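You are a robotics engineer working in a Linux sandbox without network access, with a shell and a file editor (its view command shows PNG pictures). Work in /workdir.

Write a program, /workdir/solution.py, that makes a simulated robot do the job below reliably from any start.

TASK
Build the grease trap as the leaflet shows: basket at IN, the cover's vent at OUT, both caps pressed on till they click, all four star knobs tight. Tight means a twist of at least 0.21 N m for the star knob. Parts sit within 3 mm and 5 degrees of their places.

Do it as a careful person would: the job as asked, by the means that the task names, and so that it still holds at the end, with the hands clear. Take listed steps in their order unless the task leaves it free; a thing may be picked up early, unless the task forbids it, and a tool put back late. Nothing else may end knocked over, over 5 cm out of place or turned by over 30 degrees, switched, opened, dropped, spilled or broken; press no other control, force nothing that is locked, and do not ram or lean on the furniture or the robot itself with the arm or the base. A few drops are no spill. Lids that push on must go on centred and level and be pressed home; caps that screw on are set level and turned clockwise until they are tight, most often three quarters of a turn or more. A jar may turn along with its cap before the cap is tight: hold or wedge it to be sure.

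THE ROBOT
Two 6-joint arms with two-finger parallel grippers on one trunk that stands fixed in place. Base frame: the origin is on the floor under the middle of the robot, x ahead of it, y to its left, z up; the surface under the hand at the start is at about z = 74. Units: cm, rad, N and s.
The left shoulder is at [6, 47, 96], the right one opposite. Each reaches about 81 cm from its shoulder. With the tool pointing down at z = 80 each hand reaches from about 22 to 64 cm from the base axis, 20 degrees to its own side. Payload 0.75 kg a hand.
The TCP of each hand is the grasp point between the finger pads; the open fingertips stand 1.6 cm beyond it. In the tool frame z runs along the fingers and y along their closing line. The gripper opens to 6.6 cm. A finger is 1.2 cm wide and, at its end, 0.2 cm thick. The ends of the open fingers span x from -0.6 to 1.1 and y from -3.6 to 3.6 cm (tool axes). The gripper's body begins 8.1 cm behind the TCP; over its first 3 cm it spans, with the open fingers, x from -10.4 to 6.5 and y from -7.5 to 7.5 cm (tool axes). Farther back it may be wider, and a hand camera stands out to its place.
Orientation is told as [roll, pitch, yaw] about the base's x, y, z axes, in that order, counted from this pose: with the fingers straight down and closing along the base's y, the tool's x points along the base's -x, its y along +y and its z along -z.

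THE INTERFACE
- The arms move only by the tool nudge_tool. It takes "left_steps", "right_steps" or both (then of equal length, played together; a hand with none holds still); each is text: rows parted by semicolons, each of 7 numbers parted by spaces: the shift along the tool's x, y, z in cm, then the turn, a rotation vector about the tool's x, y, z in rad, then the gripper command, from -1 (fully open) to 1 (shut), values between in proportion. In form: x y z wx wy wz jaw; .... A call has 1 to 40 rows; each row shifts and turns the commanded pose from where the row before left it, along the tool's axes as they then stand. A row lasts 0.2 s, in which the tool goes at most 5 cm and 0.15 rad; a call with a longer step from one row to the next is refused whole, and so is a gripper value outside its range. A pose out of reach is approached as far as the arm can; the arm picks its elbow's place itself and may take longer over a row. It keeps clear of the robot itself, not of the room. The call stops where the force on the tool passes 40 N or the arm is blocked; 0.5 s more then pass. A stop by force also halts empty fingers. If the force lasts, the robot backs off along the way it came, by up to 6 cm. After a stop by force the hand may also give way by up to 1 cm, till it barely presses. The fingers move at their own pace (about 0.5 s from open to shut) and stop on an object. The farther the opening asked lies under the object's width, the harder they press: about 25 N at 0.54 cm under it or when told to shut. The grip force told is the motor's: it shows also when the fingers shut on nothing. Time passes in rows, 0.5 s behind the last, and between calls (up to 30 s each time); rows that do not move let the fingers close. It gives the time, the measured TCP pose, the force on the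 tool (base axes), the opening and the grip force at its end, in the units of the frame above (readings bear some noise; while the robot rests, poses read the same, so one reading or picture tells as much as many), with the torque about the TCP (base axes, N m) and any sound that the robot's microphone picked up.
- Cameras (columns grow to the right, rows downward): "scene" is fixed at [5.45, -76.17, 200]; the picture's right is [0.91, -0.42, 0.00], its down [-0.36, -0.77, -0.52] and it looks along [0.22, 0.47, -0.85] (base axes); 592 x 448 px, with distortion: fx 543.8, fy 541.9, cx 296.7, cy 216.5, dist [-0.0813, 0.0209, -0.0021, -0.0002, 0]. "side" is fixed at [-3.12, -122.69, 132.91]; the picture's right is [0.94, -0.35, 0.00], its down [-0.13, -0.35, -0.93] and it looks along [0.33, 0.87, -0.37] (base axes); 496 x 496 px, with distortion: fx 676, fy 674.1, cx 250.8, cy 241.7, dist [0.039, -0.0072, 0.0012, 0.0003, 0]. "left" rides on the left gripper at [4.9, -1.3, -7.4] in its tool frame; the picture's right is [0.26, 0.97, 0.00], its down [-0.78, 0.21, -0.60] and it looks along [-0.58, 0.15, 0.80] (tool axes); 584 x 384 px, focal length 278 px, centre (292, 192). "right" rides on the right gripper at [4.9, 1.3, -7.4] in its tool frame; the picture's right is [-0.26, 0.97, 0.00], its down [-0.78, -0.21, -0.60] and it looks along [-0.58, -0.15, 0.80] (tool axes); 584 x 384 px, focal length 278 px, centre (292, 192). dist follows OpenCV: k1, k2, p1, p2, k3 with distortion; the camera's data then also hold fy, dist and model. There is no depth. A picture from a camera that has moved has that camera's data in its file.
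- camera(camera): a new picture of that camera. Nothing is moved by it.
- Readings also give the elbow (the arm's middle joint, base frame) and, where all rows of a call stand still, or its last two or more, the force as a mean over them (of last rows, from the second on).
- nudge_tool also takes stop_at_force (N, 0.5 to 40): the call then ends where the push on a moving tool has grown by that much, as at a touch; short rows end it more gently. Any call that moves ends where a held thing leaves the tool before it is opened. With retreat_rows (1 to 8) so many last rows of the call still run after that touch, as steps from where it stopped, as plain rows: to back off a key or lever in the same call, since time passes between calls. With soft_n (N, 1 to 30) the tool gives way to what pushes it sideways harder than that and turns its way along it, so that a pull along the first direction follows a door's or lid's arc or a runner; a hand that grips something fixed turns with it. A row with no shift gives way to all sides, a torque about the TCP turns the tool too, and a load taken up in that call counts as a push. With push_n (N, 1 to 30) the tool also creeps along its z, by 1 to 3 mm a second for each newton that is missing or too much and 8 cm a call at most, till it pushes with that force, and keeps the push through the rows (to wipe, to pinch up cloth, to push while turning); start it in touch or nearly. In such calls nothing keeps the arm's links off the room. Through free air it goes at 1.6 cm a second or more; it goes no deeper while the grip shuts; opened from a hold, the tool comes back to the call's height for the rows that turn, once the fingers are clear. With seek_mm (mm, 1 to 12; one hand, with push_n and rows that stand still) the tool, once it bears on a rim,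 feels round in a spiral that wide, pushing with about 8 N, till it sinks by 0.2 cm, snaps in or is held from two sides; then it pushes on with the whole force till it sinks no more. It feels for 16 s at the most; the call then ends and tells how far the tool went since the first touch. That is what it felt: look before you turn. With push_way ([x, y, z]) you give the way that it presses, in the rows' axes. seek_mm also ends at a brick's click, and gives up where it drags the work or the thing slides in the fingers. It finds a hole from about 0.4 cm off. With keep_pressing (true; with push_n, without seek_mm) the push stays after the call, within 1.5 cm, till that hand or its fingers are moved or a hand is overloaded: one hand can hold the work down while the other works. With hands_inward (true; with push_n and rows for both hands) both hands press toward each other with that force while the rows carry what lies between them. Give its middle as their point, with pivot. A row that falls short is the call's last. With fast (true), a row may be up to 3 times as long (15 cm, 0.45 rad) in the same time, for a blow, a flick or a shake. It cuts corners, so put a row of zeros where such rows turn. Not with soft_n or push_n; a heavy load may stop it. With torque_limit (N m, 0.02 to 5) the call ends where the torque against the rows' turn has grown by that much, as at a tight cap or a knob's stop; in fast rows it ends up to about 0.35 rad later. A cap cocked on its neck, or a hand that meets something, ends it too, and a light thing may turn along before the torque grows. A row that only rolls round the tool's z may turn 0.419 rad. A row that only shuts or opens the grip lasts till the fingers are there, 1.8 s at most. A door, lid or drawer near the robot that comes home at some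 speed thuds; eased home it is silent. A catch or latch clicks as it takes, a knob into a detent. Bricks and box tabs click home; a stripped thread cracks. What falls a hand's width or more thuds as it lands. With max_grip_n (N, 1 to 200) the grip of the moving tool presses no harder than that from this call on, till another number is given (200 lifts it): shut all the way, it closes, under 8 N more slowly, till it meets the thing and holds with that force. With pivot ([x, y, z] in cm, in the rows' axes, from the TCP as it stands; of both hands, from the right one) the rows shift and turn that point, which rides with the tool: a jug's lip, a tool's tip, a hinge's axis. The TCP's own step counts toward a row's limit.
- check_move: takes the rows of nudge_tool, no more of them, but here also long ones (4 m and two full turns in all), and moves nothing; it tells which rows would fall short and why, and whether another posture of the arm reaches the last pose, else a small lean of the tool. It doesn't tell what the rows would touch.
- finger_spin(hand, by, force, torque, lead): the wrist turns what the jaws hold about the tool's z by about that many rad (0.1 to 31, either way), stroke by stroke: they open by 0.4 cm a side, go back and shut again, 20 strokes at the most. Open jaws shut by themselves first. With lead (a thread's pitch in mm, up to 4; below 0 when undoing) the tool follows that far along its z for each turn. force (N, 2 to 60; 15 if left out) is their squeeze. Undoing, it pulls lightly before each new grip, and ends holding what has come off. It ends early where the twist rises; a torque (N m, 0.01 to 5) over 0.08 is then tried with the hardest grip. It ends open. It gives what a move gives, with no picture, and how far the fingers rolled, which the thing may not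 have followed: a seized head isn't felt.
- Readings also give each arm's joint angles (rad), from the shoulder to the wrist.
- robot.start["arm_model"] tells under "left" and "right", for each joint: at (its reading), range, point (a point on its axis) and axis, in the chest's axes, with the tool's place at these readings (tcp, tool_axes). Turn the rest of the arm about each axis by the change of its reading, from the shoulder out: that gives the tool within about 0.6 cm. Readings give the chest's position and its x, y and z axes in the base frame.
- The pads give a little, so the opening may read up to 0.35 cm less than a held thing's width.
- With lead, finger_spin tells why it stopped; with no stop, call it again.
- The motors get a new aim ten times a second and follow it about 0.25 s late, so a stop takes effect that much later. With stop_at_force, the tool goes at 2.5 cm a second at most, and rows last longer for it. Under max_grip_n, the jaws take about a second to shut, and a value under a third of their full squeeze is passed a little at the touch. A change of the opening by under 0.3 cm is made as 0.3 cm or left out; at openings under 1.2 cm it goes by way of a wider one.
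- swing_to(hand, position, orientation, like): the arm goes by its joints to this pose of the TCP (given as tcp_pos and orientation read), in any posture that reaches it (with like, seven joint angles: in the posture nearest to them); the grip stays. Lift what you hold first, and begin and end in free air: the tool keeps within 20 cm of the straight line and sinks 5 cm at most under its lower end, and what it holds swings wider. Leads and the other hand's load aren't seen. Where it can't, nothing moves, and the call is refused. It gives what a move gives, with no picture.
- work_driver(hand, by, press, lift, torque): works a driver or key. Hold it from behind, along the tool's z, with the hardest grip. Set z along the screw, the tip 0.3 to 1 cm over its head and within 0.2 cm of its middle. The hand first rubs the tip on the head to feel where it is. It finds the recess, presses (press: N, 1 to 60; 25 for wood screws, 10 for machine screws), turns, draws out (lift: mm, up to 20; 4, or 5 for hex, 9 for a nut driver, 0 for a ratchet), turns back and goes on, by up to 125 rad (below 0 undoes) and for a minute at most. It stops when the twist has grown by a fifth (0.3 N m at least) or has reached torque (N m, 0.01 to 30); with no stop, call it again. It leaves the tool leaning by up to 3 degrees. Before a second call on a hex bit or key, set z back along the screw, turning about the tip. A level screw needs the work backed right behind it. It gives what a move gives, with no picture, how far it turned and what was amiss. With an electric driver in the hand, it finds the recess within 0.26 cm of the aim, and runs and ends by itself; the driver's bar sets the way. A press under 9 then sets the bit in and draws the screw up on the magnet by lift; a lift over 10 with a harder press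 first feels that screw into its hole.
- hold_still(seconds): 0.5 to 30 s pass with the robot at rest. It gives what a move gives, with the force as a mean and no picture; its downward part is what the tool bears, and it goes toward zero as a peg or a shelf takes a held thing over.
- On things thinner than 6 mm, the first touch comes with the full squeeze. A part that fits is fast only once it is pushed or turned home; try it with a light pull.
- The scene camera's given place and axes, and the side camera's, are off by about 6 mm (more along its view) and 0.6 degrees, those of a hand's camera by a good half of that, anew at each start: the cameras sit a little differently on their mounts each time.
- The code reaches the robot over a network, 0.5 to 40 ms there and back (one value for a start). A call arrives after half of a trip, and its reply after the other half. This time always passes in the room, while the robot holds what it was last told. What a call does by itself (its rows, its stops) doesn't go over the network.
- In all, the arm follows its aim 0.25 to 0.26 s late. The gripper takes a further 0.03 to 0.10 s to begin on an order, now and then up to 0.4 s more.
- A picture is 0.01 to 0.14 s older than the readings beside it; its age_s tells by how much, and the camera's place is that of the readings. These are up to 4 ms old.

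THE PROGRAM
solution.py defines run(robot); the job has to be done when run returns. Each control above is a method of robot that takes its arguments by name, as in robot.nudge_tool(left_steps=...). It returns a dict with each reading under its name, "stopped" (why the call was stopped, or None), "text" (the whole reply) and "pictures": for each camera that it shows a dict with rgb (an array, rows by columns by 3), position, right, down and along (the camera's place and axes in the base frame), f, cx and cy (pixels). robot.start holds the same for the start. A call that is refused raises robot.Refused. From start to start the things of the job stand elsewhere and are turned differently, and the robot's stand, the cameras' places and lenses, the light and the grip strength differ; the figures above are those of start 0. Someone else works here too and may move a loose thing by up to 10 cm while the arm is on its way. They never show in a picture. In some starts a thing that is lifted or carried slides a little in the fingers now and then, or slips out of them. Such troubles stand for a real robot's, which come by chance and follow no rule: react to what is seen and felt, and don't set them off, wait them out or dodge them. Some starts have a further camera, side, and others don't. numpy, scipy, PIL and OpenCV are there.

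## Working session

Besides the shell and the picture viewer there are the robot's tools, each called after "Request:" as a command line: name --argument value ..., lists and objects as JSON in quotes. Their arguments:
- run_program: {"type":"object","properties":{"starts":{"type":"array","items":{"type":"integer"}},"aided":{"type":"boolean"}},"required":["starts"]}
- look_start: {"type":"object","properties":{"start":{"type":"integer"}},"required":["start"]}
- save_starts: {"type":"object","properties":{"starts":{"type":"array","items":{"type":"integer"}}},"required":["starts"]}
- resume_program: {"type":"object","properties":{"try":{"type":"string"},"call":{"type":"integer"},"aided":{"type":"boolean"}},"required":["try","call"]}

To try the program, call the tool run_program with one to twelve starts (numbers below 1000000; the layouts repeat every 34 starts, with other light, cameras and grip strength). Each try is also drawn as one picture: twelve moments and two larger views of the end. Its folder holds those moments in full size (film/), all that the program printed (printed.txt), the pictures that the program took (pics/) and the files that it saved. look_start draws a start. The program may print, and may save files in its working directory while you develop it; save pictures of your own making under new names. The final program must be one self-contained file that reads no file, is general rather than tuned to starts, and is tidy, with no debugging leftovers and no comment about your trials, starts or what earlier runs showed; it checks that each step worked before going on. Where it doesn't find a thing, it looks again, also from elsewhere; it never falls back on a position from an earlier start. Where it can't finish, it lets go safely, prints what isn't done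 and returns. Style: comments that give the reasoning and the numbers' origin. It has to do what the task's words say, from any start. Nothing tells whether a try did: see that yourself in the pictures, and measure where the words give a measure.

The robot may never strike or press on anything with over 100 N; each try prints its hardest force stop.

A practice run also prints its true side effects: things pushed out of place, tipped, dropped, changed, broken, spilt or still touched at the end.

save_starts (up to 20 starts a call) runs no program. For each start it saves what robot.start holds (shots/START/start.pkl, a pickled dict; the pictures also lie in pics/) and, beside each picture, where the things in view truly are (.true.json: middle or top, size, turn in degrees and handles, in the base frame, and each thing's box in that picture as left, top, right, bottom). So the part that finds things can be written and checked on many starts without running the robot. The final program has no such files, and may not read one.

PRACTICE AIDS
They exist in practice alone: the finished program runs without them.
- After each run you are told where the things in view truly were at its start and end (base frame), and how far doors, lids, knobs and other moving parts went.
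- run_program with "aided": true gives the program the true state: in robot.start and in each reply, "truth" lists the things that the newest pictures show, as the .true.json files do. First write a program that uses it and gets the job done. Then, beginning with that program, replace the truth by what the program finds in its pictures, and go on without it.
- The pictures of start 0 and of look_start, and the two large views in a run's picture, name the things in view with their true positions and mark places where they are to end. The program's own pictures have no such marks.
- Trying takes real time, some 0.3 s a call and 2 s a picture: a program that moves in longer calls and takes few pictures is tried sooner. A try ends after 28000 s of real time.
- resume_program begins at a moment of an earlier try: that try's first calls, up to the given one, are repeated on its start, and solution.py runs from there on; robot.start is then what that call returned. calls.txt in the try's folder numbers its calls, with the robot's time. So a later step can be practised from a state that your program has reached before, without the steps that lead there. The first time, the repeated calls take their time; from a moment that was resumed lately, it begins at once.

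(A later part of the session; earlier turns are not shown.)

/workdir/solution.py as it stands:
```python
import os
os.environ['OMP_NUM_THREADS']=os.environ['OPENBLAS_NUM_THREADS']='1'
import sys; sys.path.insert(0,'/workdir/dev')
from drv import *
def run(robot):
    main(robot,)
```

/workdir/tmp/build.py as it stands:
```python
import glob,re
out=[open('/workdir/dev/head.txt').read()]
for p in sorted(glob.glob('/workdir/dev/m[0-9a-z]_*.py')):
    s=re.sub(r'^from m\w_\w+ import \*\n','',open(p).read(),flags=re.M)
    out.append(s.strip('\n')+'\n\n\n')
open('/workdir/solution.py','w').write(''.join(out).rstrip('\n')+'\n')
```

```bash
cd /workdir; python tmp/build.py; cp solution.py tmp/sol_v4_pre.py; wc solution.py; cat dev/m5_arm.py
```

```text
  2702  18365 145325 solution.py
from m4_vision import *
from m3_parts import *
# ======================================================================================
# The arms. Lengths and ranges are those of robot.start["arm_model"], the hand's from its pictures.
# ======================================================================================
DOWN = np.diag([-1.0, 1.0, -1.0])               # the tool's axes at orientation [0, 0, 0]
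UPPER_ARM, FOREARM, HAND, KINK = 30.58, 30.0, 20.0, 0.1958
# The joints: waist, shoulder, elbow, forearm roll, wrist pitch, hand roll. The limits keep clear of the stops,
# of the stretched elbow and of the straight wrist, where small moves of the tool need large ones of the joints.
LOWEST = np.array([-2.0, -1.6, KINK + 0.40, -2.3, 0.22, -2.92])
HIGHEST = np.array([2.4, 1.14, 2.85, 2.3, 2.08, 2.92])
# Friction holds each joint this far (rad) behind its aim, as seen in slow moves to and fro.
PLAY = np.array([5.0, 11.8, 6.8, 2.3, 2.0, 4.5]) / 1000
STIFFNESS = np.array([100, 240, 200, 30, 110, 20])      # N m per rad, as seen in pressing on a board
OPEN = 6.6


def chain(side, q):
    """The tool's pose, and a point on and the way of each joint's axis; side is 1 for right, -1 for left."""
    waist = rot(Z * side * q[0])
    shoulder = np.array([6, -47 * side, 96.0])
    elbow = shoulder + waist @ [UPPER_ARM * np.sin(q[1] + KINK), 0, UPPER_ARM * np.cos(q[1] + KINK)]
    forearm = waist @ rot(Y * (q[1] + q[2])) @ rot(Z * side * q[3])
    wrist = elbow + FOREARM * forearm[:, 2]
    hand = forearm @ rot(Y * q[4]) @ rot(Z * side * q[5])
    axes = [side * Z, waist[:, 1], waist[:, 1], side * forearm[:, 2], forearm[:, 1], side * hand[:, 2]]
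    return (frame(hand, wrist + HAND * hand[:, 2]), np.array([shoulder, shoulder, elbow, wrist, wrist, wrist]),
            np.array(axes))


def angles(side, T):
    """Joint angles, elbow up, for tool poses (..., 4, 4); beyond reach the elbow comes out straight."""
    wrist = T[..., :3, 3] - HAND * T[..., :3, 2] - [6, -47 * side, 96]
    length = np.linalg.norm(wrist, axis=-1)
    waist = np.arctan2(wrist[..., 1], wrist[..., 0])
    lean = np.arctan2(np.hypot(wrist[..., 0], wrist[..., 1]), wrist[..., 2])
    upper, fore = (np.arccos(np.clip((a * a + length ** 2 - b * b) / (2 * a * length), -1, 1))
                   for a, b in ((UPPER_ARM, FOREARM), (FOREARM, UPPER_ARM)))
    c, s = np.cos(waist)[..., None], np.sin(waist)[..., None]
    out, across, up = c * T[..., 0, :3] + s * T[..., 1, :3], c * T[..., 1, :3] - s * T[..., 0, :3], T[..., 2, :3]
    c, s = np.cos(lean + fore)[..., None], np.sin(lean + fore)[..., None]
    under, along = c * out - s * up, s * out + c * up
    return np.stack([side * waist, lean - upper - KINK, upper + fore + KINK,
                     side * np.arctan2(across[..., 2], under[..., 2]), np.arccos(np.clip(along[..., 2], -1, 1)),
                     side * np.arctan2(along[..., 1], -along[..., 0])], -1)


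def finger_outline(side, opening, z, x0, x1, inner, outer):
    return [(x, side * (opening / 2 + y), z) for x, y in ((x1, inner), (x1, outer), (x0, outer), (x0, inner))]


# Cross sections of a finger: z, x from and to, and its inner and outer face counted from the pad.
FINGER = ((1.59, -0.03, 0.98, 0, 0.11), (-3.0, -1.7, 1.85, 0.457, 2.24), (-4.3, -2.3, 2.4, 0.55, 2.95),
          (-6.6, -2.65, 2.65, 0.7, 2.95))


def finger_solids(opening):
    return [Solid(finger_outline(s, opening, *a), finger_outline(s, opening, *b), drawn=False)
            for s in BOTH for a, b in zip(FINGER, FINGER[1:])]


def finger_tips(opening):
    """The tapered ends of the fingers, by which a hand's camera finds its own place on the hand."""
    solids = finger_solids(opening)[::3]
    return Shape(solids, 0.15, [line for s in solids for line in (*zip(*s.ends), s.ends[0][[0, 3]])])


def finger_balls():
    """The shut fingers as balls (x, y, z, radius), as wide at their ends as the pads are."""
    balls, z = [], 1.5
    sections = np.array(FINGER)[::-1].T
    while z > -7.5:
        x0, x1, inner, outer = (np.interp(z, sections[0], column) for column in sections[1:])
        x0, x1, r = min(x0, -0.6), max(x1, 1.1), max(outer - inner, 0.2) / 2
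        balls += [(x, s * (inner + r), z, r) for s in BOTH
                  for x in np.linspace(x0 + r, x1 - r, int((x1 - x0) / max(2 * r, 0.45)) + 1)]
        z -= max(1.5 * r, 0.35)
    return np.array(balls)


FINGER_BALLS = finger_balls()
# Behind the fingers: their rail, the camera, the bracket opposite it, and the wrist.
BODY_BALLS = np.array([(x, y, -10.0, 2.1) for x in (-1.3, 1.3) for y in np.linspace(-5.6, 5.6, 5)]
                      + [(4.7, y, z, 2.1) for y in (-1.5, 1.5) for z in (-8.4, -11.0)]
                      + [(x, y, -11.0, 2.9) for x in (-7.7, -4.5) for y in (-2.2, 2.2)] + [(-8, 0, -14, 3.3)]
                      + [(0, 0, z, 4.0) for z in (-13.5, -17.0, -20.5)])


def hand_balls(opening):
    return np.vstack([FINGER_BALLS + np.outer(np.sign(FINGER_BALLS[:, 1]), [0, opening / 2, 0, 0]), BODY_BALLS])


def placed(balls, poses):
    """Balls at each of these poses: (..., balls, 4)."""
    points = balls[:, :3] @ np.swapaxes(poses[..., :3, :3], -1, -2) + poses[..., None, :3, 3]
    return np.concatenate([points, np.broadcast_to(balls[:, 3:], points.shape[:-1] + (1,))], -1)


# Ways of looking: straight down and from up to 60 degrees aside, each in 16 rolls.
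GAZES = np.array([frame(rot(lean * DEG * rot(Z * way) @ X) @ DOWN @ rot(Z * roll))
                  for lean, ways in ((0, 1), (15, 6), (30, 12), (45, 16), (60, 16))
                  for way in np.arange(ways) * 2 * np.pi / ways for roll in np.arange(16) * np.pi / 8])


class Arm:
    """One arm. The motors' readings are off by a few degrees, but by the same few all through a run:
    with `offsets` added they give the true joint angles `q` and the true pose `tool`."""

    def __init__(self, robot, name):
        self.robot, self.name, self.side = robot, name, 1 if name == "right" else -1
        self.shoulder = np.array([6, -47 * self.side, 96.0])
        self.offsets, self.calibrated = np.zeros(6), False
        self.lag = np.zeros(6)                  # how far each joint's aim is ahead of the joint
        self.jaw = OPEN                         # the opening asked for
        self.held = self.hold = None            # the thing in the fingers, and its pose in the tool's frame
        self.width = 0.0                        # the opening at which the fingers met it
        self.clicked = False                    # whether a catch was heard since this was last reset
        self.note(robot.start)
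        self.target = self.q
        self.told_mount = inv(self.read) @ View(robot.start["pictures"][name]).pose
        self.mount, self.cast = self.told_mount, np.zeros(3)

    def note(self, reply):
        self.reply = reply
        self.listen(reply)
        orientation = Rotation.from_euler("xyz", reply[self.name + "_orientation"]).as_matrix()
        self.read = frame(orientation @ DOWN, reply[self.name + "_tcp_pos"])
        self.opening = reply[self.name + "_opening"]
        self.force, self.torque = (np.array(reply[self.name + key]) for key in ("_ft_force", "_torque"))

    def listen(self, reply):
        heard = " ".join(line for line in reply["text"].splitlines() if line.startswith("heard"))
        for sound in re.findall("snap|click|pop", heard):           # a cap pops as it comes off again
            self.clicked = sound != "pop"

    @property
    def q(self):
        return angles(self.side, self.read) + self.offsets

    @property
    def tool(self):
        return chain(self.side, self.q)[0]

    def joints(self, T):
        return angles(self.side, T)

    def margin(self, T):
        """How far (rad) the joints are from their limits at these poses; below 0 they are out of reach."""
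        q = self.joints(T) - self.offsets
        return np.minimum(q - LOWEST, HIGHEST - q).min(-1)

    def viewpoints(self, spot, distance):
        """Tool poses in reach that show the spot between the fingertips, 11 degrees above the picture's middle."""
        poses = shift(spot) @ GAZES @ shift(-distance * Z) @ turn(-0.2 * X) @ inv(self.mount)
        return poses[self.margin(poses) > 0.1]

    def balls(self, path):
        """The arm and what it holds, as balls, at each of these postures."""
        hand = hand_balls(self.opening if self.held else max(self.opening, self.jaw))
        if self.held:
            hand = np.vstack([hand, placed(self.held.kind.balls, self.hold)])
        tools, points, _ = zip(*(chain(self.side, q) for q in path))
        shares = np.linspace(0, 1, 5, endpoint=False)[:, None]
        links = [np.vstack([a + shares * (b - a) for a, b in (p[1:3], p[2:4])])[2:] for p in points]
        return np.concatenate([placed(hand, np.array(tools)), np.pad(links, ((0, 0), (0, 0), (0, 1)),
                                                                     constant_values=4.0)], 1)

    def picture(self):
        reply = self.robot.camera(camera=self.name)
        self.listen(reply)
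        view = View(reply["pictures"][self.name])
        self.read = view.pose @ inv(self.told_mount)
        view.arm, view.read, view.opening, view.cast = self, self.read, self.opening, self.cast
        self.pose_view(view)
        return view

    def pose_view(self, view):
        """Give a picture of this arm its true camera pose, and blank out the fingers."""
        view.tool = chain(self.side, angles(self.side, view.read) + self.offsets)[0]
        view.pose = view.tool @ self.mount
        view.free[:] = True
        view.blank([apply(view.tool, solid.corners) for solid in finger_solids(view.opening)], 3)

    def send(self, rows, **options):
        """Rows of shift and turn, at most 40 to a call, till one is stopped."""
        jaw = 1 - 2 * self.jaw / OPEN
        lines = [" ".join(f"{v:.5f}" for v in (*row, jaw)) for row in rows]
        for k in range(0, len(lines), 40):
            try:
                self.note(self.robot.nudge_tool(**{self.name + "_steps": ";".join(lines[k:k + 40])}, **options))
            except self.robot.Refused as refusal:
                raise Setback(f"a move was refused: {refusal}") from None
            if self.reply["stopped"]:
                self.take_stock()
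                return False
        return True

    def wind_up(self, force, torque=(0, 0, 0)):
        """How far each joint's aim has to lead for the tool to exert this."""
        tool, points, axes = chain(self.side, self.q)
        return (np.cross(axes, tool[:3, 3] - points) @ force / 100 + axes @ torque) / STIFFNESS

    def take_stock(self):
        """Once the robot has shifted its aim by itself, only the motors' torques tell where that lies."""
        lead = self.wind_up(-self.force, -self.torque)
        self.lag = np.clip(lead, -PLAY, PLAY)
        self.target = self.q + (lead - self.lag) * [1, 1, 1, 0, 1, 0]       # the rolls' torques are mostly noise

    def follow(self, path, pace=3.0, bound=False, **options):
        """Go through joint angles at `pace` cm a row. Each joint's aim leads by the play on the side it moves
        to; so the tool arrives within about a millimetre instead of a centimetre. A hand that is `bound` by
        what it touches goes on from its last target, else its push would add up. False if it was stopped."""
        start = self.target if bound else self.q
        path = np.array([start, *path])
        lags, last = [self.lag], start
        for q in path[1:]:
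            moves = np.abs(q - last) > 0.0008           # half a step of the encoders
            lags.append(np.where(moves, np.sign(q - last) * PLAY, lags[-1]))
            last = np.where(moves, q, last)
        aims = path - self.offsets + lags
        # Time the rows by the larger of the tool's way and turn; the last ones slow down, so nothing overshoots.
        poses = [chain(self.side, q)[0] for q in aims]
        gaps = [max(norm(b[:3, 3] - a[:3, 3]) / pace, norm(rotvec(inv(a) @ b)) / (0.045 * pace), 1e-6)
                for a, b in zip(poses, poses[1:])]
        times = np.r_[0, np.cumsum(gaps)]
        ends = [t for t in (0.45, times[-1] - 0.6, times[-1] - 0.15) if 0 < t < times[-1] > 1.2] + [times[-1]]
        if times[-1] > 1.2:
            ends = [*np.linspace(ends[0], ends[1], int(ends[1] - ends[0]) + 2), *ends[2:]]
        rows, pose = [], poses[0]
        for t in ends:
            aim = chain(self.side, [np.interp(t, times, column) for column in aims.T])[0]
            step = inv(pose) @ aim
            parts = int(max(norm(step[:3, 3]) / 4.9, norm(rotvec(step)) / 0.148)) + 1
            spin = rotvec(step) / parts
            rows += [np.r_[rot(-k * spin) @ step[:3, 3] / parts, spin] for k in range(parts)]
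            pose = aim
        done = self.send(rows + [np.zeros(6)], **options)
        # A joint that has not stirred has taken up only as much play as its aim has moved.
        stuck = (np.abs(self.q - start) < 0.002) & (np.abs(path - start).max(0) < 0.02)
        if done:
            self.lag = np.clip(lags[-1] + stuck * (path[-1] - self.q), -PLAY, PLAY)
            self.target = path[-1] + lags[-1] - self.lag
        return done

    def move(self, *poses, bound=False, **options):
        """Straight lines through these poses."""
        poses = lines_through(chain(self.side, self.target)[0] if bound else self.tool, *poses)
        if self.margin(poses[-1]) < -0.15:
            raise Setback(f"the {self.name} arm does not reach that far")
        return self.follow(self.joints(poses), bound=bound, **options)

    def move_toward(self, T, **options):
        """Go straight toward a pose, as far as the arm reaches."""
        poses = lines_through(self.tool, T, every=0.3)
        reached = poses[self.margin(poses) > -0.1]
        return not len(reached) or self.move(reached[-1], **options)

    def settle(self, T, within=0.08, point=(0, 0, 0)):
        """Correct the pose till this point of the tool is within so many cm of its place."""
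        for _ in range(4):
            if norm(apply(self.tool, point) - apply(T, point)) < within and norm(rotvec(inv(T) @ self.tool)) < 0.01:
                break
            self.follow([self.joints(T)], pace=1.0)

    def push(self, force, **options):
        """Press straight down with this force."""
        lower = chain(self.side, self.joints(shift(-0.5 * Z) @ self.tool) - self.offsets)[0]
        self.send([np.zeros(6)] * 10, push_n=force, push_way=unit((inv(self.read) @ lower)[:3, 3]).tolist(), **options)
        self.take_stock()

    def press_till_click(self):
        """Bear down ever harder, up to the 30 N that a push fit may need, and take the load off again. Each joint's
        aim leads by what its own share of the force winds it up; a straight way down would push sideways too."""
        start = self.tool
        for force in np.arange(6, 37, 5):
            if self.clicked or norm((self.tool - start)[:2, 3]) > 0.6:      # it is home, or slides off its spigot
                break
            q = self.joints(shift((self.tool - start)[2, 3] * Z) @ start)
            self.follow([q + self.wind_up(-force * Z)], pace=1.0, bound=True)
        self.ease()

    def ease(self):
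        """Aim at where the hand is, so that it no longer presses on anything."""
        self.follow([self.q], pace=1.0, bound=True)

    def still_holds(self):
        return self.opening > max(0.6 * self.width, self.width - 0.8)

    def grip(self, opening):
        self.jaw = opening
        self.send([np.zeros(6)] * 2)


def lines_through(*poses, every=1.5):
    """Poses along straight lines through these, the first left out."""
    out = []
    for A, B in zip(poses, poses[1:]):
        step = step_to(A, B)
        n = int(max(norm(step[:3]) / every, norm(step[3:]) / (0.07 * every))) + 1
        out += [moved(A, step * (k + 1) / n) for k in range(n)]
    return np.array(out)
```

```bash
cd /workdir; cat dev/m8_world.py
```

```text
from m7_find import *
# ======================================================================================
# The world: where everything is, how to look at it, and how to get there without touching anything.
# ======================================================================================
PARKED = np.array([-0.9, -0.35, 2.0, 0, 1.3, 0])        # beside the table, out of the other arm's way
ABOUT_FACE = turn(np.pi * Z)
OVER_ALL = TABLE + 18                                   # till all has been seen, stay well above the tank's height
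FARTHEST = 80.0                                         # the leaflet and the box of cloths stand beyond this x
OWN_STAND = (19.5, 84.8)                                # its front (x) and top (z), and the robot's 1.5 cm of berth


class Thing:
    def __init__(self, name, pose):
        self.name, self.kind, self.shape, self.pose = name, copy(KINDS[name]), SHAPES[name], pose
        self.seat = None                        # its pose in the tank's frame, while it lies in or on that
        self.misses = []                        # grasps that have failed on it
        self.built_in = self.clicked = False

    @property
    def middle(self):
        return apply(self.pose, self.shape.middle)


class World:
    def __init__(self, robot):
        self.robot = robot
        self.arms = self.left, self.right = Arm(robot, "left"), Arm(robot, "right")
        self.things, self.pieces, self.tank, self.scene = [], [], None, None
        self.table = self.stations = self.station_costs = None
        self.floor = OVER_ALL                   # the height that the arms keep above

    def other(self, arm):
        return self.right if arm is self.left else self.left

    def named(self, *names):
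        return [thing for thing in self.things if thing.name in names]

    def others(self, *without):
        """Shapes and poses of the things, but for these."""
        for arm in self.arms:
            if arm.held:
                arm.held.pose = arm.tool @ arm.hold
        return [(thing.shape, thing.pose) for thing in self.things if thing not in without]

    def set_tank(self, pose):
        self.tank.pose = pose
        for thing in self.things:
            if thing.seat is not None:
                thing.pose = pose @ thing.seat

    def set_pose(self, thing, pose):
        if thing is self.tank:                  # its ends look alike, but nobody has turned it right round
            return self.set_tank(pose if pose[:3, 0] @ thing.pose[:3, 0] > 0 else pose @ ABOUT_FACE)
        if thing.kind.turns == 12 and tilt_of(pose) > 0.1:          # a round thing: let its x lie level
            pose = pose @ turn(Z * np.arctan2(-pose[2, 0], pose[2, 1]))
        seat = inv(self.tank.pose) @ pose
        x, y, z = np.abs(apply(seat, thing.shape.middle))
        thing.pose, thing.seat = pose, seat if x < 13.8 and y < (9.9 if z > RIM else 8) else None

    def absorb(self, part):
        """A finished part counts as a piece of the tank; its bright edges help to see where that stands."""
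        self.things.remove(part)
        self.pieces.append(part)
        self.join_pieces()

    def join_pieces(self):
        closed = any(piece.name == "cover" for piece in self.pieces)
        tank = self.tank = self.things[0] = Thing("closed tank" if closed else "tank", self.tank.pose)
        in_sight = [(piece.shape, piece.seat) for piece in self.pieces
                    if not closed or piece.name in (*FITTINGS, "star knob", "vent cap")]
        tank.shape = tank.kind.shape = joined([(tank.shape, np.eye(4)), *in_sight], tank.shape.pitch)
        tank.kind.filled = True

    def cover_is_loose(self):
        """Whether the cover is on, but no knob is tight yet."""
        return [piece.name for piece in self.pieces[-1:]] == ["cover"]

    # ---- keeping clear ----

    def gaps(self, balls, things):
        """How far each ball stays from the table, the robot's stand and these things, told up to 3 cm."""
        points, radii = balls[..., :3].reshape(-1, 3), balls[..., 3].ravel()
        gaps = np.minimum(np.minimum(points[:, 2] - self.floor, (points[:, ::2] - OWN_STAND).max(1)) - radii, 3.0)
        for shape, T in things:
            local = apply(inv(T), points)
            near = np.flatnonzero((np.abs(local - shape.middle) - shape.half).max(1) - radii < gaps)
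            gaps[near] = np.minimum(gaps[near], -shape.depth(local[near]) - radii[near])
        return gaps.reshape(balls.shape[:-1])

    def room(self, arm, path):
        """The least gap at each posture. The other arm is given 2 cm more than the things."""
        balls, partner = arm.balls(path), self.other(arm)
        gaps = self.gaps(balls, self.others(arm.held)).min(1)
        return np.minimum(gaps, between(balls, partner.balls([partner.q])[0]) - 2)

    def ways(self, arm, goal):
        """Ways by the joints to this posture that rise ever higher at either end: first straight up, then a little
        to the roomiest side."""
        def rise(q, aside=np.zeros(3)):
            postures = [q]
            for height in (4, 8, 13, 19):
                T = shift(aside + height * Z) @ chain(arm.side, q)[0]
                inward = unit((arm.shoulder - T[:3, 3]) * [1, 1, 0])
                poses = np.array([shift(cm * inward) @ T for cm in range(25)])
                postures.append(arm.joints(poses[np.argmax(arm.margin(poses) > 0)]))
            return postures

        def filled(corners):
            levers = np.array([55, 55, 45, 20, 20, 8])              # cm that the hand moves per rad
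            return np.vstack([corners[0], *(np.linspace(a, b, int(np.abs((b - a) * levers).max() / 1.5) + 2)[1:]
                                            for a, b in zip(corners, corners[1:]))])

        def roomiest(q):
            rises = [rise(q), *(rise(q, 2.5 * rot(k * np.pi / 4 * Z) @ X) for k in range(8))]
            return max(rises, key=lambda corners: np.log(np.clip(self.room(arm, filled(corners)), 0.01, 2.2)).mean())

        for lifted in (rise, roomiest):
            ups, downs = lifted(arm.q), lifted(goal)
            for up, down in sorted(product(range(5), repeat=2), key=sum):
                yield filled(ups[:up + 1] + downs[down::-1])

    def route(self, arm, goal):
        """The first of these ways that is free, else the least tight one that touches nothing; or None."""
        best = (-1.0, None)
        for path in self.ways(arm, goal):
            balls = arm.balls(path)
            way = np.r_[0, np.cumsum(np.linalg.norm(np.diff(balls[..., :3], axis=0), axis=2).max(1))]
            gaps = self.room(arm, path)
            # The arm cuts corners by about 1 cm, so ask for 2.2; the ends may be tighter, and open up from there.
            needs = np.minimum(2.2, np.minimum(min(gaps[0], 0.7 * gaps[0]) + 0.08 * way,
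                                               min(gaps[-1], 0.7 * gaps[-1]) + 0.08 * (way[-1] - way)))
            out = balls[..., 0].max(1)
            spare = min((gaps - needs).min(), max(FARTHEST, out[0] + 1, out[-1] + 1) - out.max())
            if spare > -0.05:
                return path[1:]
            if spare > best[0] and gaps[1:-1].min() > min(0.2, gaps[0], gaps[-1]):
                best = spare, path[1:]
        return best[1]

    def go(self, arm, goal):
        """Take the arm to a posture or a pose of its tool."""
        goal = arm.joints(goal) if goal.ndim == 2 else goal
        path = self.route(arm, goal)
        if path is None and np.abs(self.other(arm).q - PARKED).max() > 0.2 and not self.other(arm).held:
            self.go(self.other(arm), PARKED)
            path = self.route(arm, goal)
        if path is None:
            raise Setback(f"no free way for the {arm.name} arm")
        if not arm.follow(path, pace=3.0 if arm.held else 4.0):
            raise Setback(f"the {arm.name} arm was stopped: {arm.reply['stopped']}")
        if norm((arm.tool - chain(arm.side, goal)[0])[:3, 3]) > 2.5:
            raise Setback(f"the {arm.name} arm has not got where it was sent")

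    # ---- looking ----

    def picture(self, arm):
        view, partner = arm.picture(), self.other(arm)
        balls = partner.balls([partner.q])[0]
        view.blank_balls(balls[balls[:, 3] > 0] + [0, 0, 0, 0.15])
        return view

    def viewpoints(self, arm, spot, distance, cost, target, keep_off):
        """Free postures for looking at a spot: the nearest first, and of these the one with the least
        cost(ways of looking, postures)."""
        for extra in (0, 6, 12):
            poses = arm.viewpoints(spot, distance + extra)
            eyes, postures = (poses @ arm.mount)[:, :3, 3], arm.joints(poses)
            costs = cost(unit(spot - eyes), postures) + 0.25 * (np.abs(postures - arm.q) * [1, 1, 1, 1, 1, 0.4]).max(1)
            costs += np.maximum(np.abs(postures[:, 3]) - 1.2, 0)        # a forearm that is rolled far sticks out
            for shape, T in self.others(target, self.other(arm).held):
                costs += 2 * (shape.entry(apply(inv(T), spot), apply(inv(T), eyes)) < 1)
            for posture in postures[np.argsort(costs)[:150]]:
                balls = arm.balls([posture])
                if (self.room(arm, [posture])[0] > 2.0 and balls[..., 0].max() < FARTHEST - 4
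                        and (keep_off is None or between(balls, keep_off)[0] > 4.5)):
                    yield posture

    def look(self, arm, spot, distance, cost, target=None, keep_off=None):
        """Take a picture from the best viewpoint that the arm gets to."""
        arm.jaw, failed = OPEN, []
        for posture in self.viewpoints(arm, spot, distance, cost, target, keep_off):
            if all(np.abs(posture - q).max() > 0.5 for q in failed):
                try:
                    self.go(arm, posture)
                    return self.picture(arm)
                except Setback:
                    failed.append(posture)
            if len(failed) > 2:
                break
        raise Setback(f"the {arm.name} hand has no place to look from")

    def look_down(self, arm, spot, distance, target=None, unlike=None):
        """Look from above, or from 30 degrees aside of an earlier view, which tells the distance."""
        def cost(ways, _):
            lean = np.arccos(-ways[:, 2])
            if unlike is None:
                return lean
            apart = np.arccos(np.clip(ways @ unit(spot - unlike.pose[:3, 3]), -1, 1))
            return 0.6 * lean + 2 * np.maximum(0.55 - apart, 0)

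        return self.look(arm, spot, distance, cost, target)

    def sweep(self, arms, around, distance=40):
        """Pictures of the table by these arms, beginning with the parts of it that lie nearest to a point."""
        spots = [(arm, np.array([x, -arm.side * y, TABLE + 1])) for arm in arms
                 for x in (38, 60) for y in (3, 26, 50)]
        for arm, spot in sorted(spots, key=lambda entry: norm(entry[1] - around)):
            try:
                self.make_way(arm, spot)
                yield self.look_down(arm, spot, distance)
            except Setback as setback:
                print(f"a look is left out: {setback}")

    def make_way(self, arm, spot):
        """Park the other arm if it is about this spot."""
        partner = self.other(arm)
        if not partner.held and norm((partner.tool[:3, 3] - spot)[:2]) < 42:
            self.go(partner, PARKED)

    # ---- the first look round ----

    def spot_tank(self):
        """A first, rough pose of the tank."""
        self.scene = View(self.robot.camera(camera="scene")["pictures"]["scene"])
        for view in concat([self.scene], self.sweep(self.arms, np.array([48, 0, TABLE + 7]))):
            found = find(KINDS["tank"], [view], [])
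            if found and found.share > 0.4:
                return found.pose
        raise Setback("the tank is nowhere to be seen")

    def calibrate(self, rough):
        """Let both arms look at the tank out of six postures that differ as much as they can. Returns its pose,
        and whether the pictures agree on that."""
        shape, calibration, mark, votes = SHAPES["tank"], Calibration(self.arms), None, 0

        def has_seen_enough(arm):
            # Only what both arms have seen in the same place ties them to each other.
            marks = [seen.mark for seen in calibration.sightings if seen.arm is arm]
            return len(marks) >= 6 and sum(other is mark for other in marks) >= 3

        for arm in self.arms * 2:
            used = []

            def cost(ways, postures):
                apart = [np.linalg.norm((postures - q) * [2, 2, 2, 1, 1.5, 0.7], axis=1) for q in used]
                return np.arccos(-ways[:, 2]) - (np.min(apart, 0) if used else 0) + (np.abs(postures[:, 5]) > 2.2)

            while not has_seen_enough(arm):
                if len(used) > 14:
                    raise Setback(f"the {arm.name} camera does not make out the tank")
                if not used:
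                    self.go(self.other(arm), PARKED)
                if mark is None:
                    mark, votes = calibration.add_mark(shape, level(rough, STAND), spread(2.5, 0.15, 0.1, 4)), 0
                view = self.look(arm, apply(mark.pose, 7 * Z), 37, cost)
                used.append(arm.q)
                found = calibration.look_for(mark, view)
                if found and found.share > 0.33:
                    # A fit may be a rib off. And only ribs and cradle tell IN from OUT, so all pictures vote on that.
                    same, other = (best_of(fit(shape, found.pose @ shift(k * RIBS * X) @ way, spread(0.6, 0.6, 1.5, 1),
                                               [view]) for k in (0, -1, 1)) for way in (np.eye(4), ABOUT_FACE))
                    votes += same.score - other.score
                    other.pose = other.pose @ ABOUT_FACE
                    calibration.add(mark, view, best_of([same, other]))
                elif found := find(KINDS["tank"], [view], []):      # it may have been moved
                    mark, rough = None, found.pose
            arm.calibrated = True
        return mark.pose if votes > 0 else mark.pose @ ABOUT_FACE, calibration.is_sound()

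    def survey(self, arm, names, distance=40):
        """Look over this arm's side of the table till one thing has been found for each name."""
        views, names = [], list(names)
        for view in self.sweep([arm], np.array([45, -40 * arm.side, TABLE]), distance):
            views.append(view)
            if len(views) < 4:
                continue
            for name in list(names):
                pose = self.pick_out(arm, KINDS[name], views)
                if pose is not None:
                    self.add(name, pose)
                    names.remove(name)
            if not names:
                break
        return names

    def pick_out(self, arm, kind, views):
        """The pose of a further thing of this kind on which the views agree, or None."""
        others, large = self.others(), kind.shape.radius > 15

        def agreed(pose):
            # From afar the views are a few mm at odds, which costs edges; the colour tells true from false.
            found = fit(kind.shape, pose, spread(1.3, 0.4, 1, 2) if large else spread(0.5, 0.5, 6, 5), views, others)
            if found and found.share > 0.26:
                seen, overlaps = np.array([Outlines(view, kind, others).match(found.pose) for view in views]).T
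                overlap = seen @ overlaps / (seen.sum() + 0.01)
                found.backers, found.merit = (np.minimum(seen, overlaps) > 0.35).sum(), found.share * overlap ** 2
                return found if found.merit > 0.07 else None

        singles = [find(kind, [view], others) for view in views + [self.scene] * int(large)]
        candidates = filter(None, (agreed(single.pose) for single in singles if single))
        for found in sorted(candidates, key=lambda candidate: -candidate.merit):
            if found.backers < 2:                                   # a small thing fits many a dark edge
                views.append(self.look_down(arm, apply(found.pose, kind.shape.middle), 36))
                found = agreed(found.pose)
            if found and found.backers > 1:
                return found.pose

    def look_round(self):
        """Find the whole kit. Each half comes on a board of its own; what is not there is sought on both sides
        again, from nearer and from farther."""
        self.things, self.floor = [], OVER_ALL
        for arm in self.arms:
            arm.follow(np.linspace(arm.q, PARKED, 12)[1:], pace=4.5)
        pose = self.spot_tank()
        for _ in range(3):
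            pose, sound = self.calibrate(pose)
            if sound:
                break
        else:
            raise Setback("the pictures of the tank do not agree")
        self.tank = Thing("tank", pose)
        self.things = [self.tank]
        missing = self.survey(self.right, ["full rack", "basket", "outlet tee"])
        missing = self.survey(self.left, ["cover", "board", "rodding cap", "vent cap", *["star knob"] * 4, *missing])
        for distance, arm in product((34, 46, 38), self.arms):
            missing = missing and self.survey(arm, missing, distance)
        if set(missing) - {"board"}:
            raise Setback(f"not found: {', '.join(missing)}")
        self.floor = TABLE
        self.outline_table()

    def outline_table(self):
        """The table is sure to be under all that lies on it; the boards keep 4 cm from its edge."""
        points = [apply(thing.pose, thing.shape.solids[0].corners * 1.2) for thing in self.named("rack", "board")]
        self.table = ConvexHull(np.vstack([*points, *(thing.middle for thing in self.things)])[:, :2]).equations

    def add(self, name, pose):
        if name != "full rack":
            self.things.append(Thing(name, level(pose) if name == "board" else pose))
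            return
        rack = level(pose)
        new = [Thing("inlet pipe", rack @ RACK_STAND), *(Thing(n, rack @ rack_slot(k)) for k, n in enumerate(PLATES))]
        self.things += [Thing("rack", rack), *new]


def between(balls, fixed):
    """For each set of balls, its least gap to the fixed ones. The fingers' many small balls are thinned out."""
    balls, fixed = (b[..., (b.reshape(-1, *b.shape[-2:])[0, :, 3] > 1) | (np.arange(b.shape[-2]) % 5 == 0), :]
                    for b in (balls, fixed))
    apart = np.linalg.norm(balls[..., None, :3] - fixed[:, :3], axis=-1) - balls[..., None, 3] - fixed[:, 3]
    return apart.min((-1, -2))


def level(T, z=TABLE):
    """The nearest pose that stands on the table."""
    return flat(T[0, 3], T[1, 3], z, yaw_of(T))
```

```bash
cd /workdir; sed -n 678,692p runs/053_start269/calls.txt | cut -c1-900; grep -n "cover" runs/053_start269/out.txt | head -40
```

```text
678 1471.3 s nudge_tool
679 1472.8 s nudge_tool
680 1474.0 s nudge_tool
681 1479.5 s nudge_tool
682 1481.0 s nudge_tool
683 1482.6 s nudge_tool
684 1484.1 s nudge_tool
685 1485.2 s nudge_tool
686 1486.9 s nudge_tool
687 1489.2 s nudge_tool
688 1490.7 s nudge_tool
689 1491.8 s nudge_tool
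690 1493.6 s nudge_tool
691 1498.9 s nudge_tool
692 1504.1 s nudge_tool
4:55  found cover (68.63 27.24 74.81 y106.6 t0.5) E[-0.38 -0.64  0.03] Y107 T0
221:483 === WORK 8 cover [0. 0.]
223:488  rec cover True (68.67 27.32 74.68 y106.6 t0.4) E[-0.33 -0.59 -0.09] Y107 T0
225:488  take left cover 145
242:525  rec cover True (48.67 5.42 86.99 y-2.9 t0.2) E[-0.42 -0.39  0.02] Y-2 T0
244:529  take left cover 7
```

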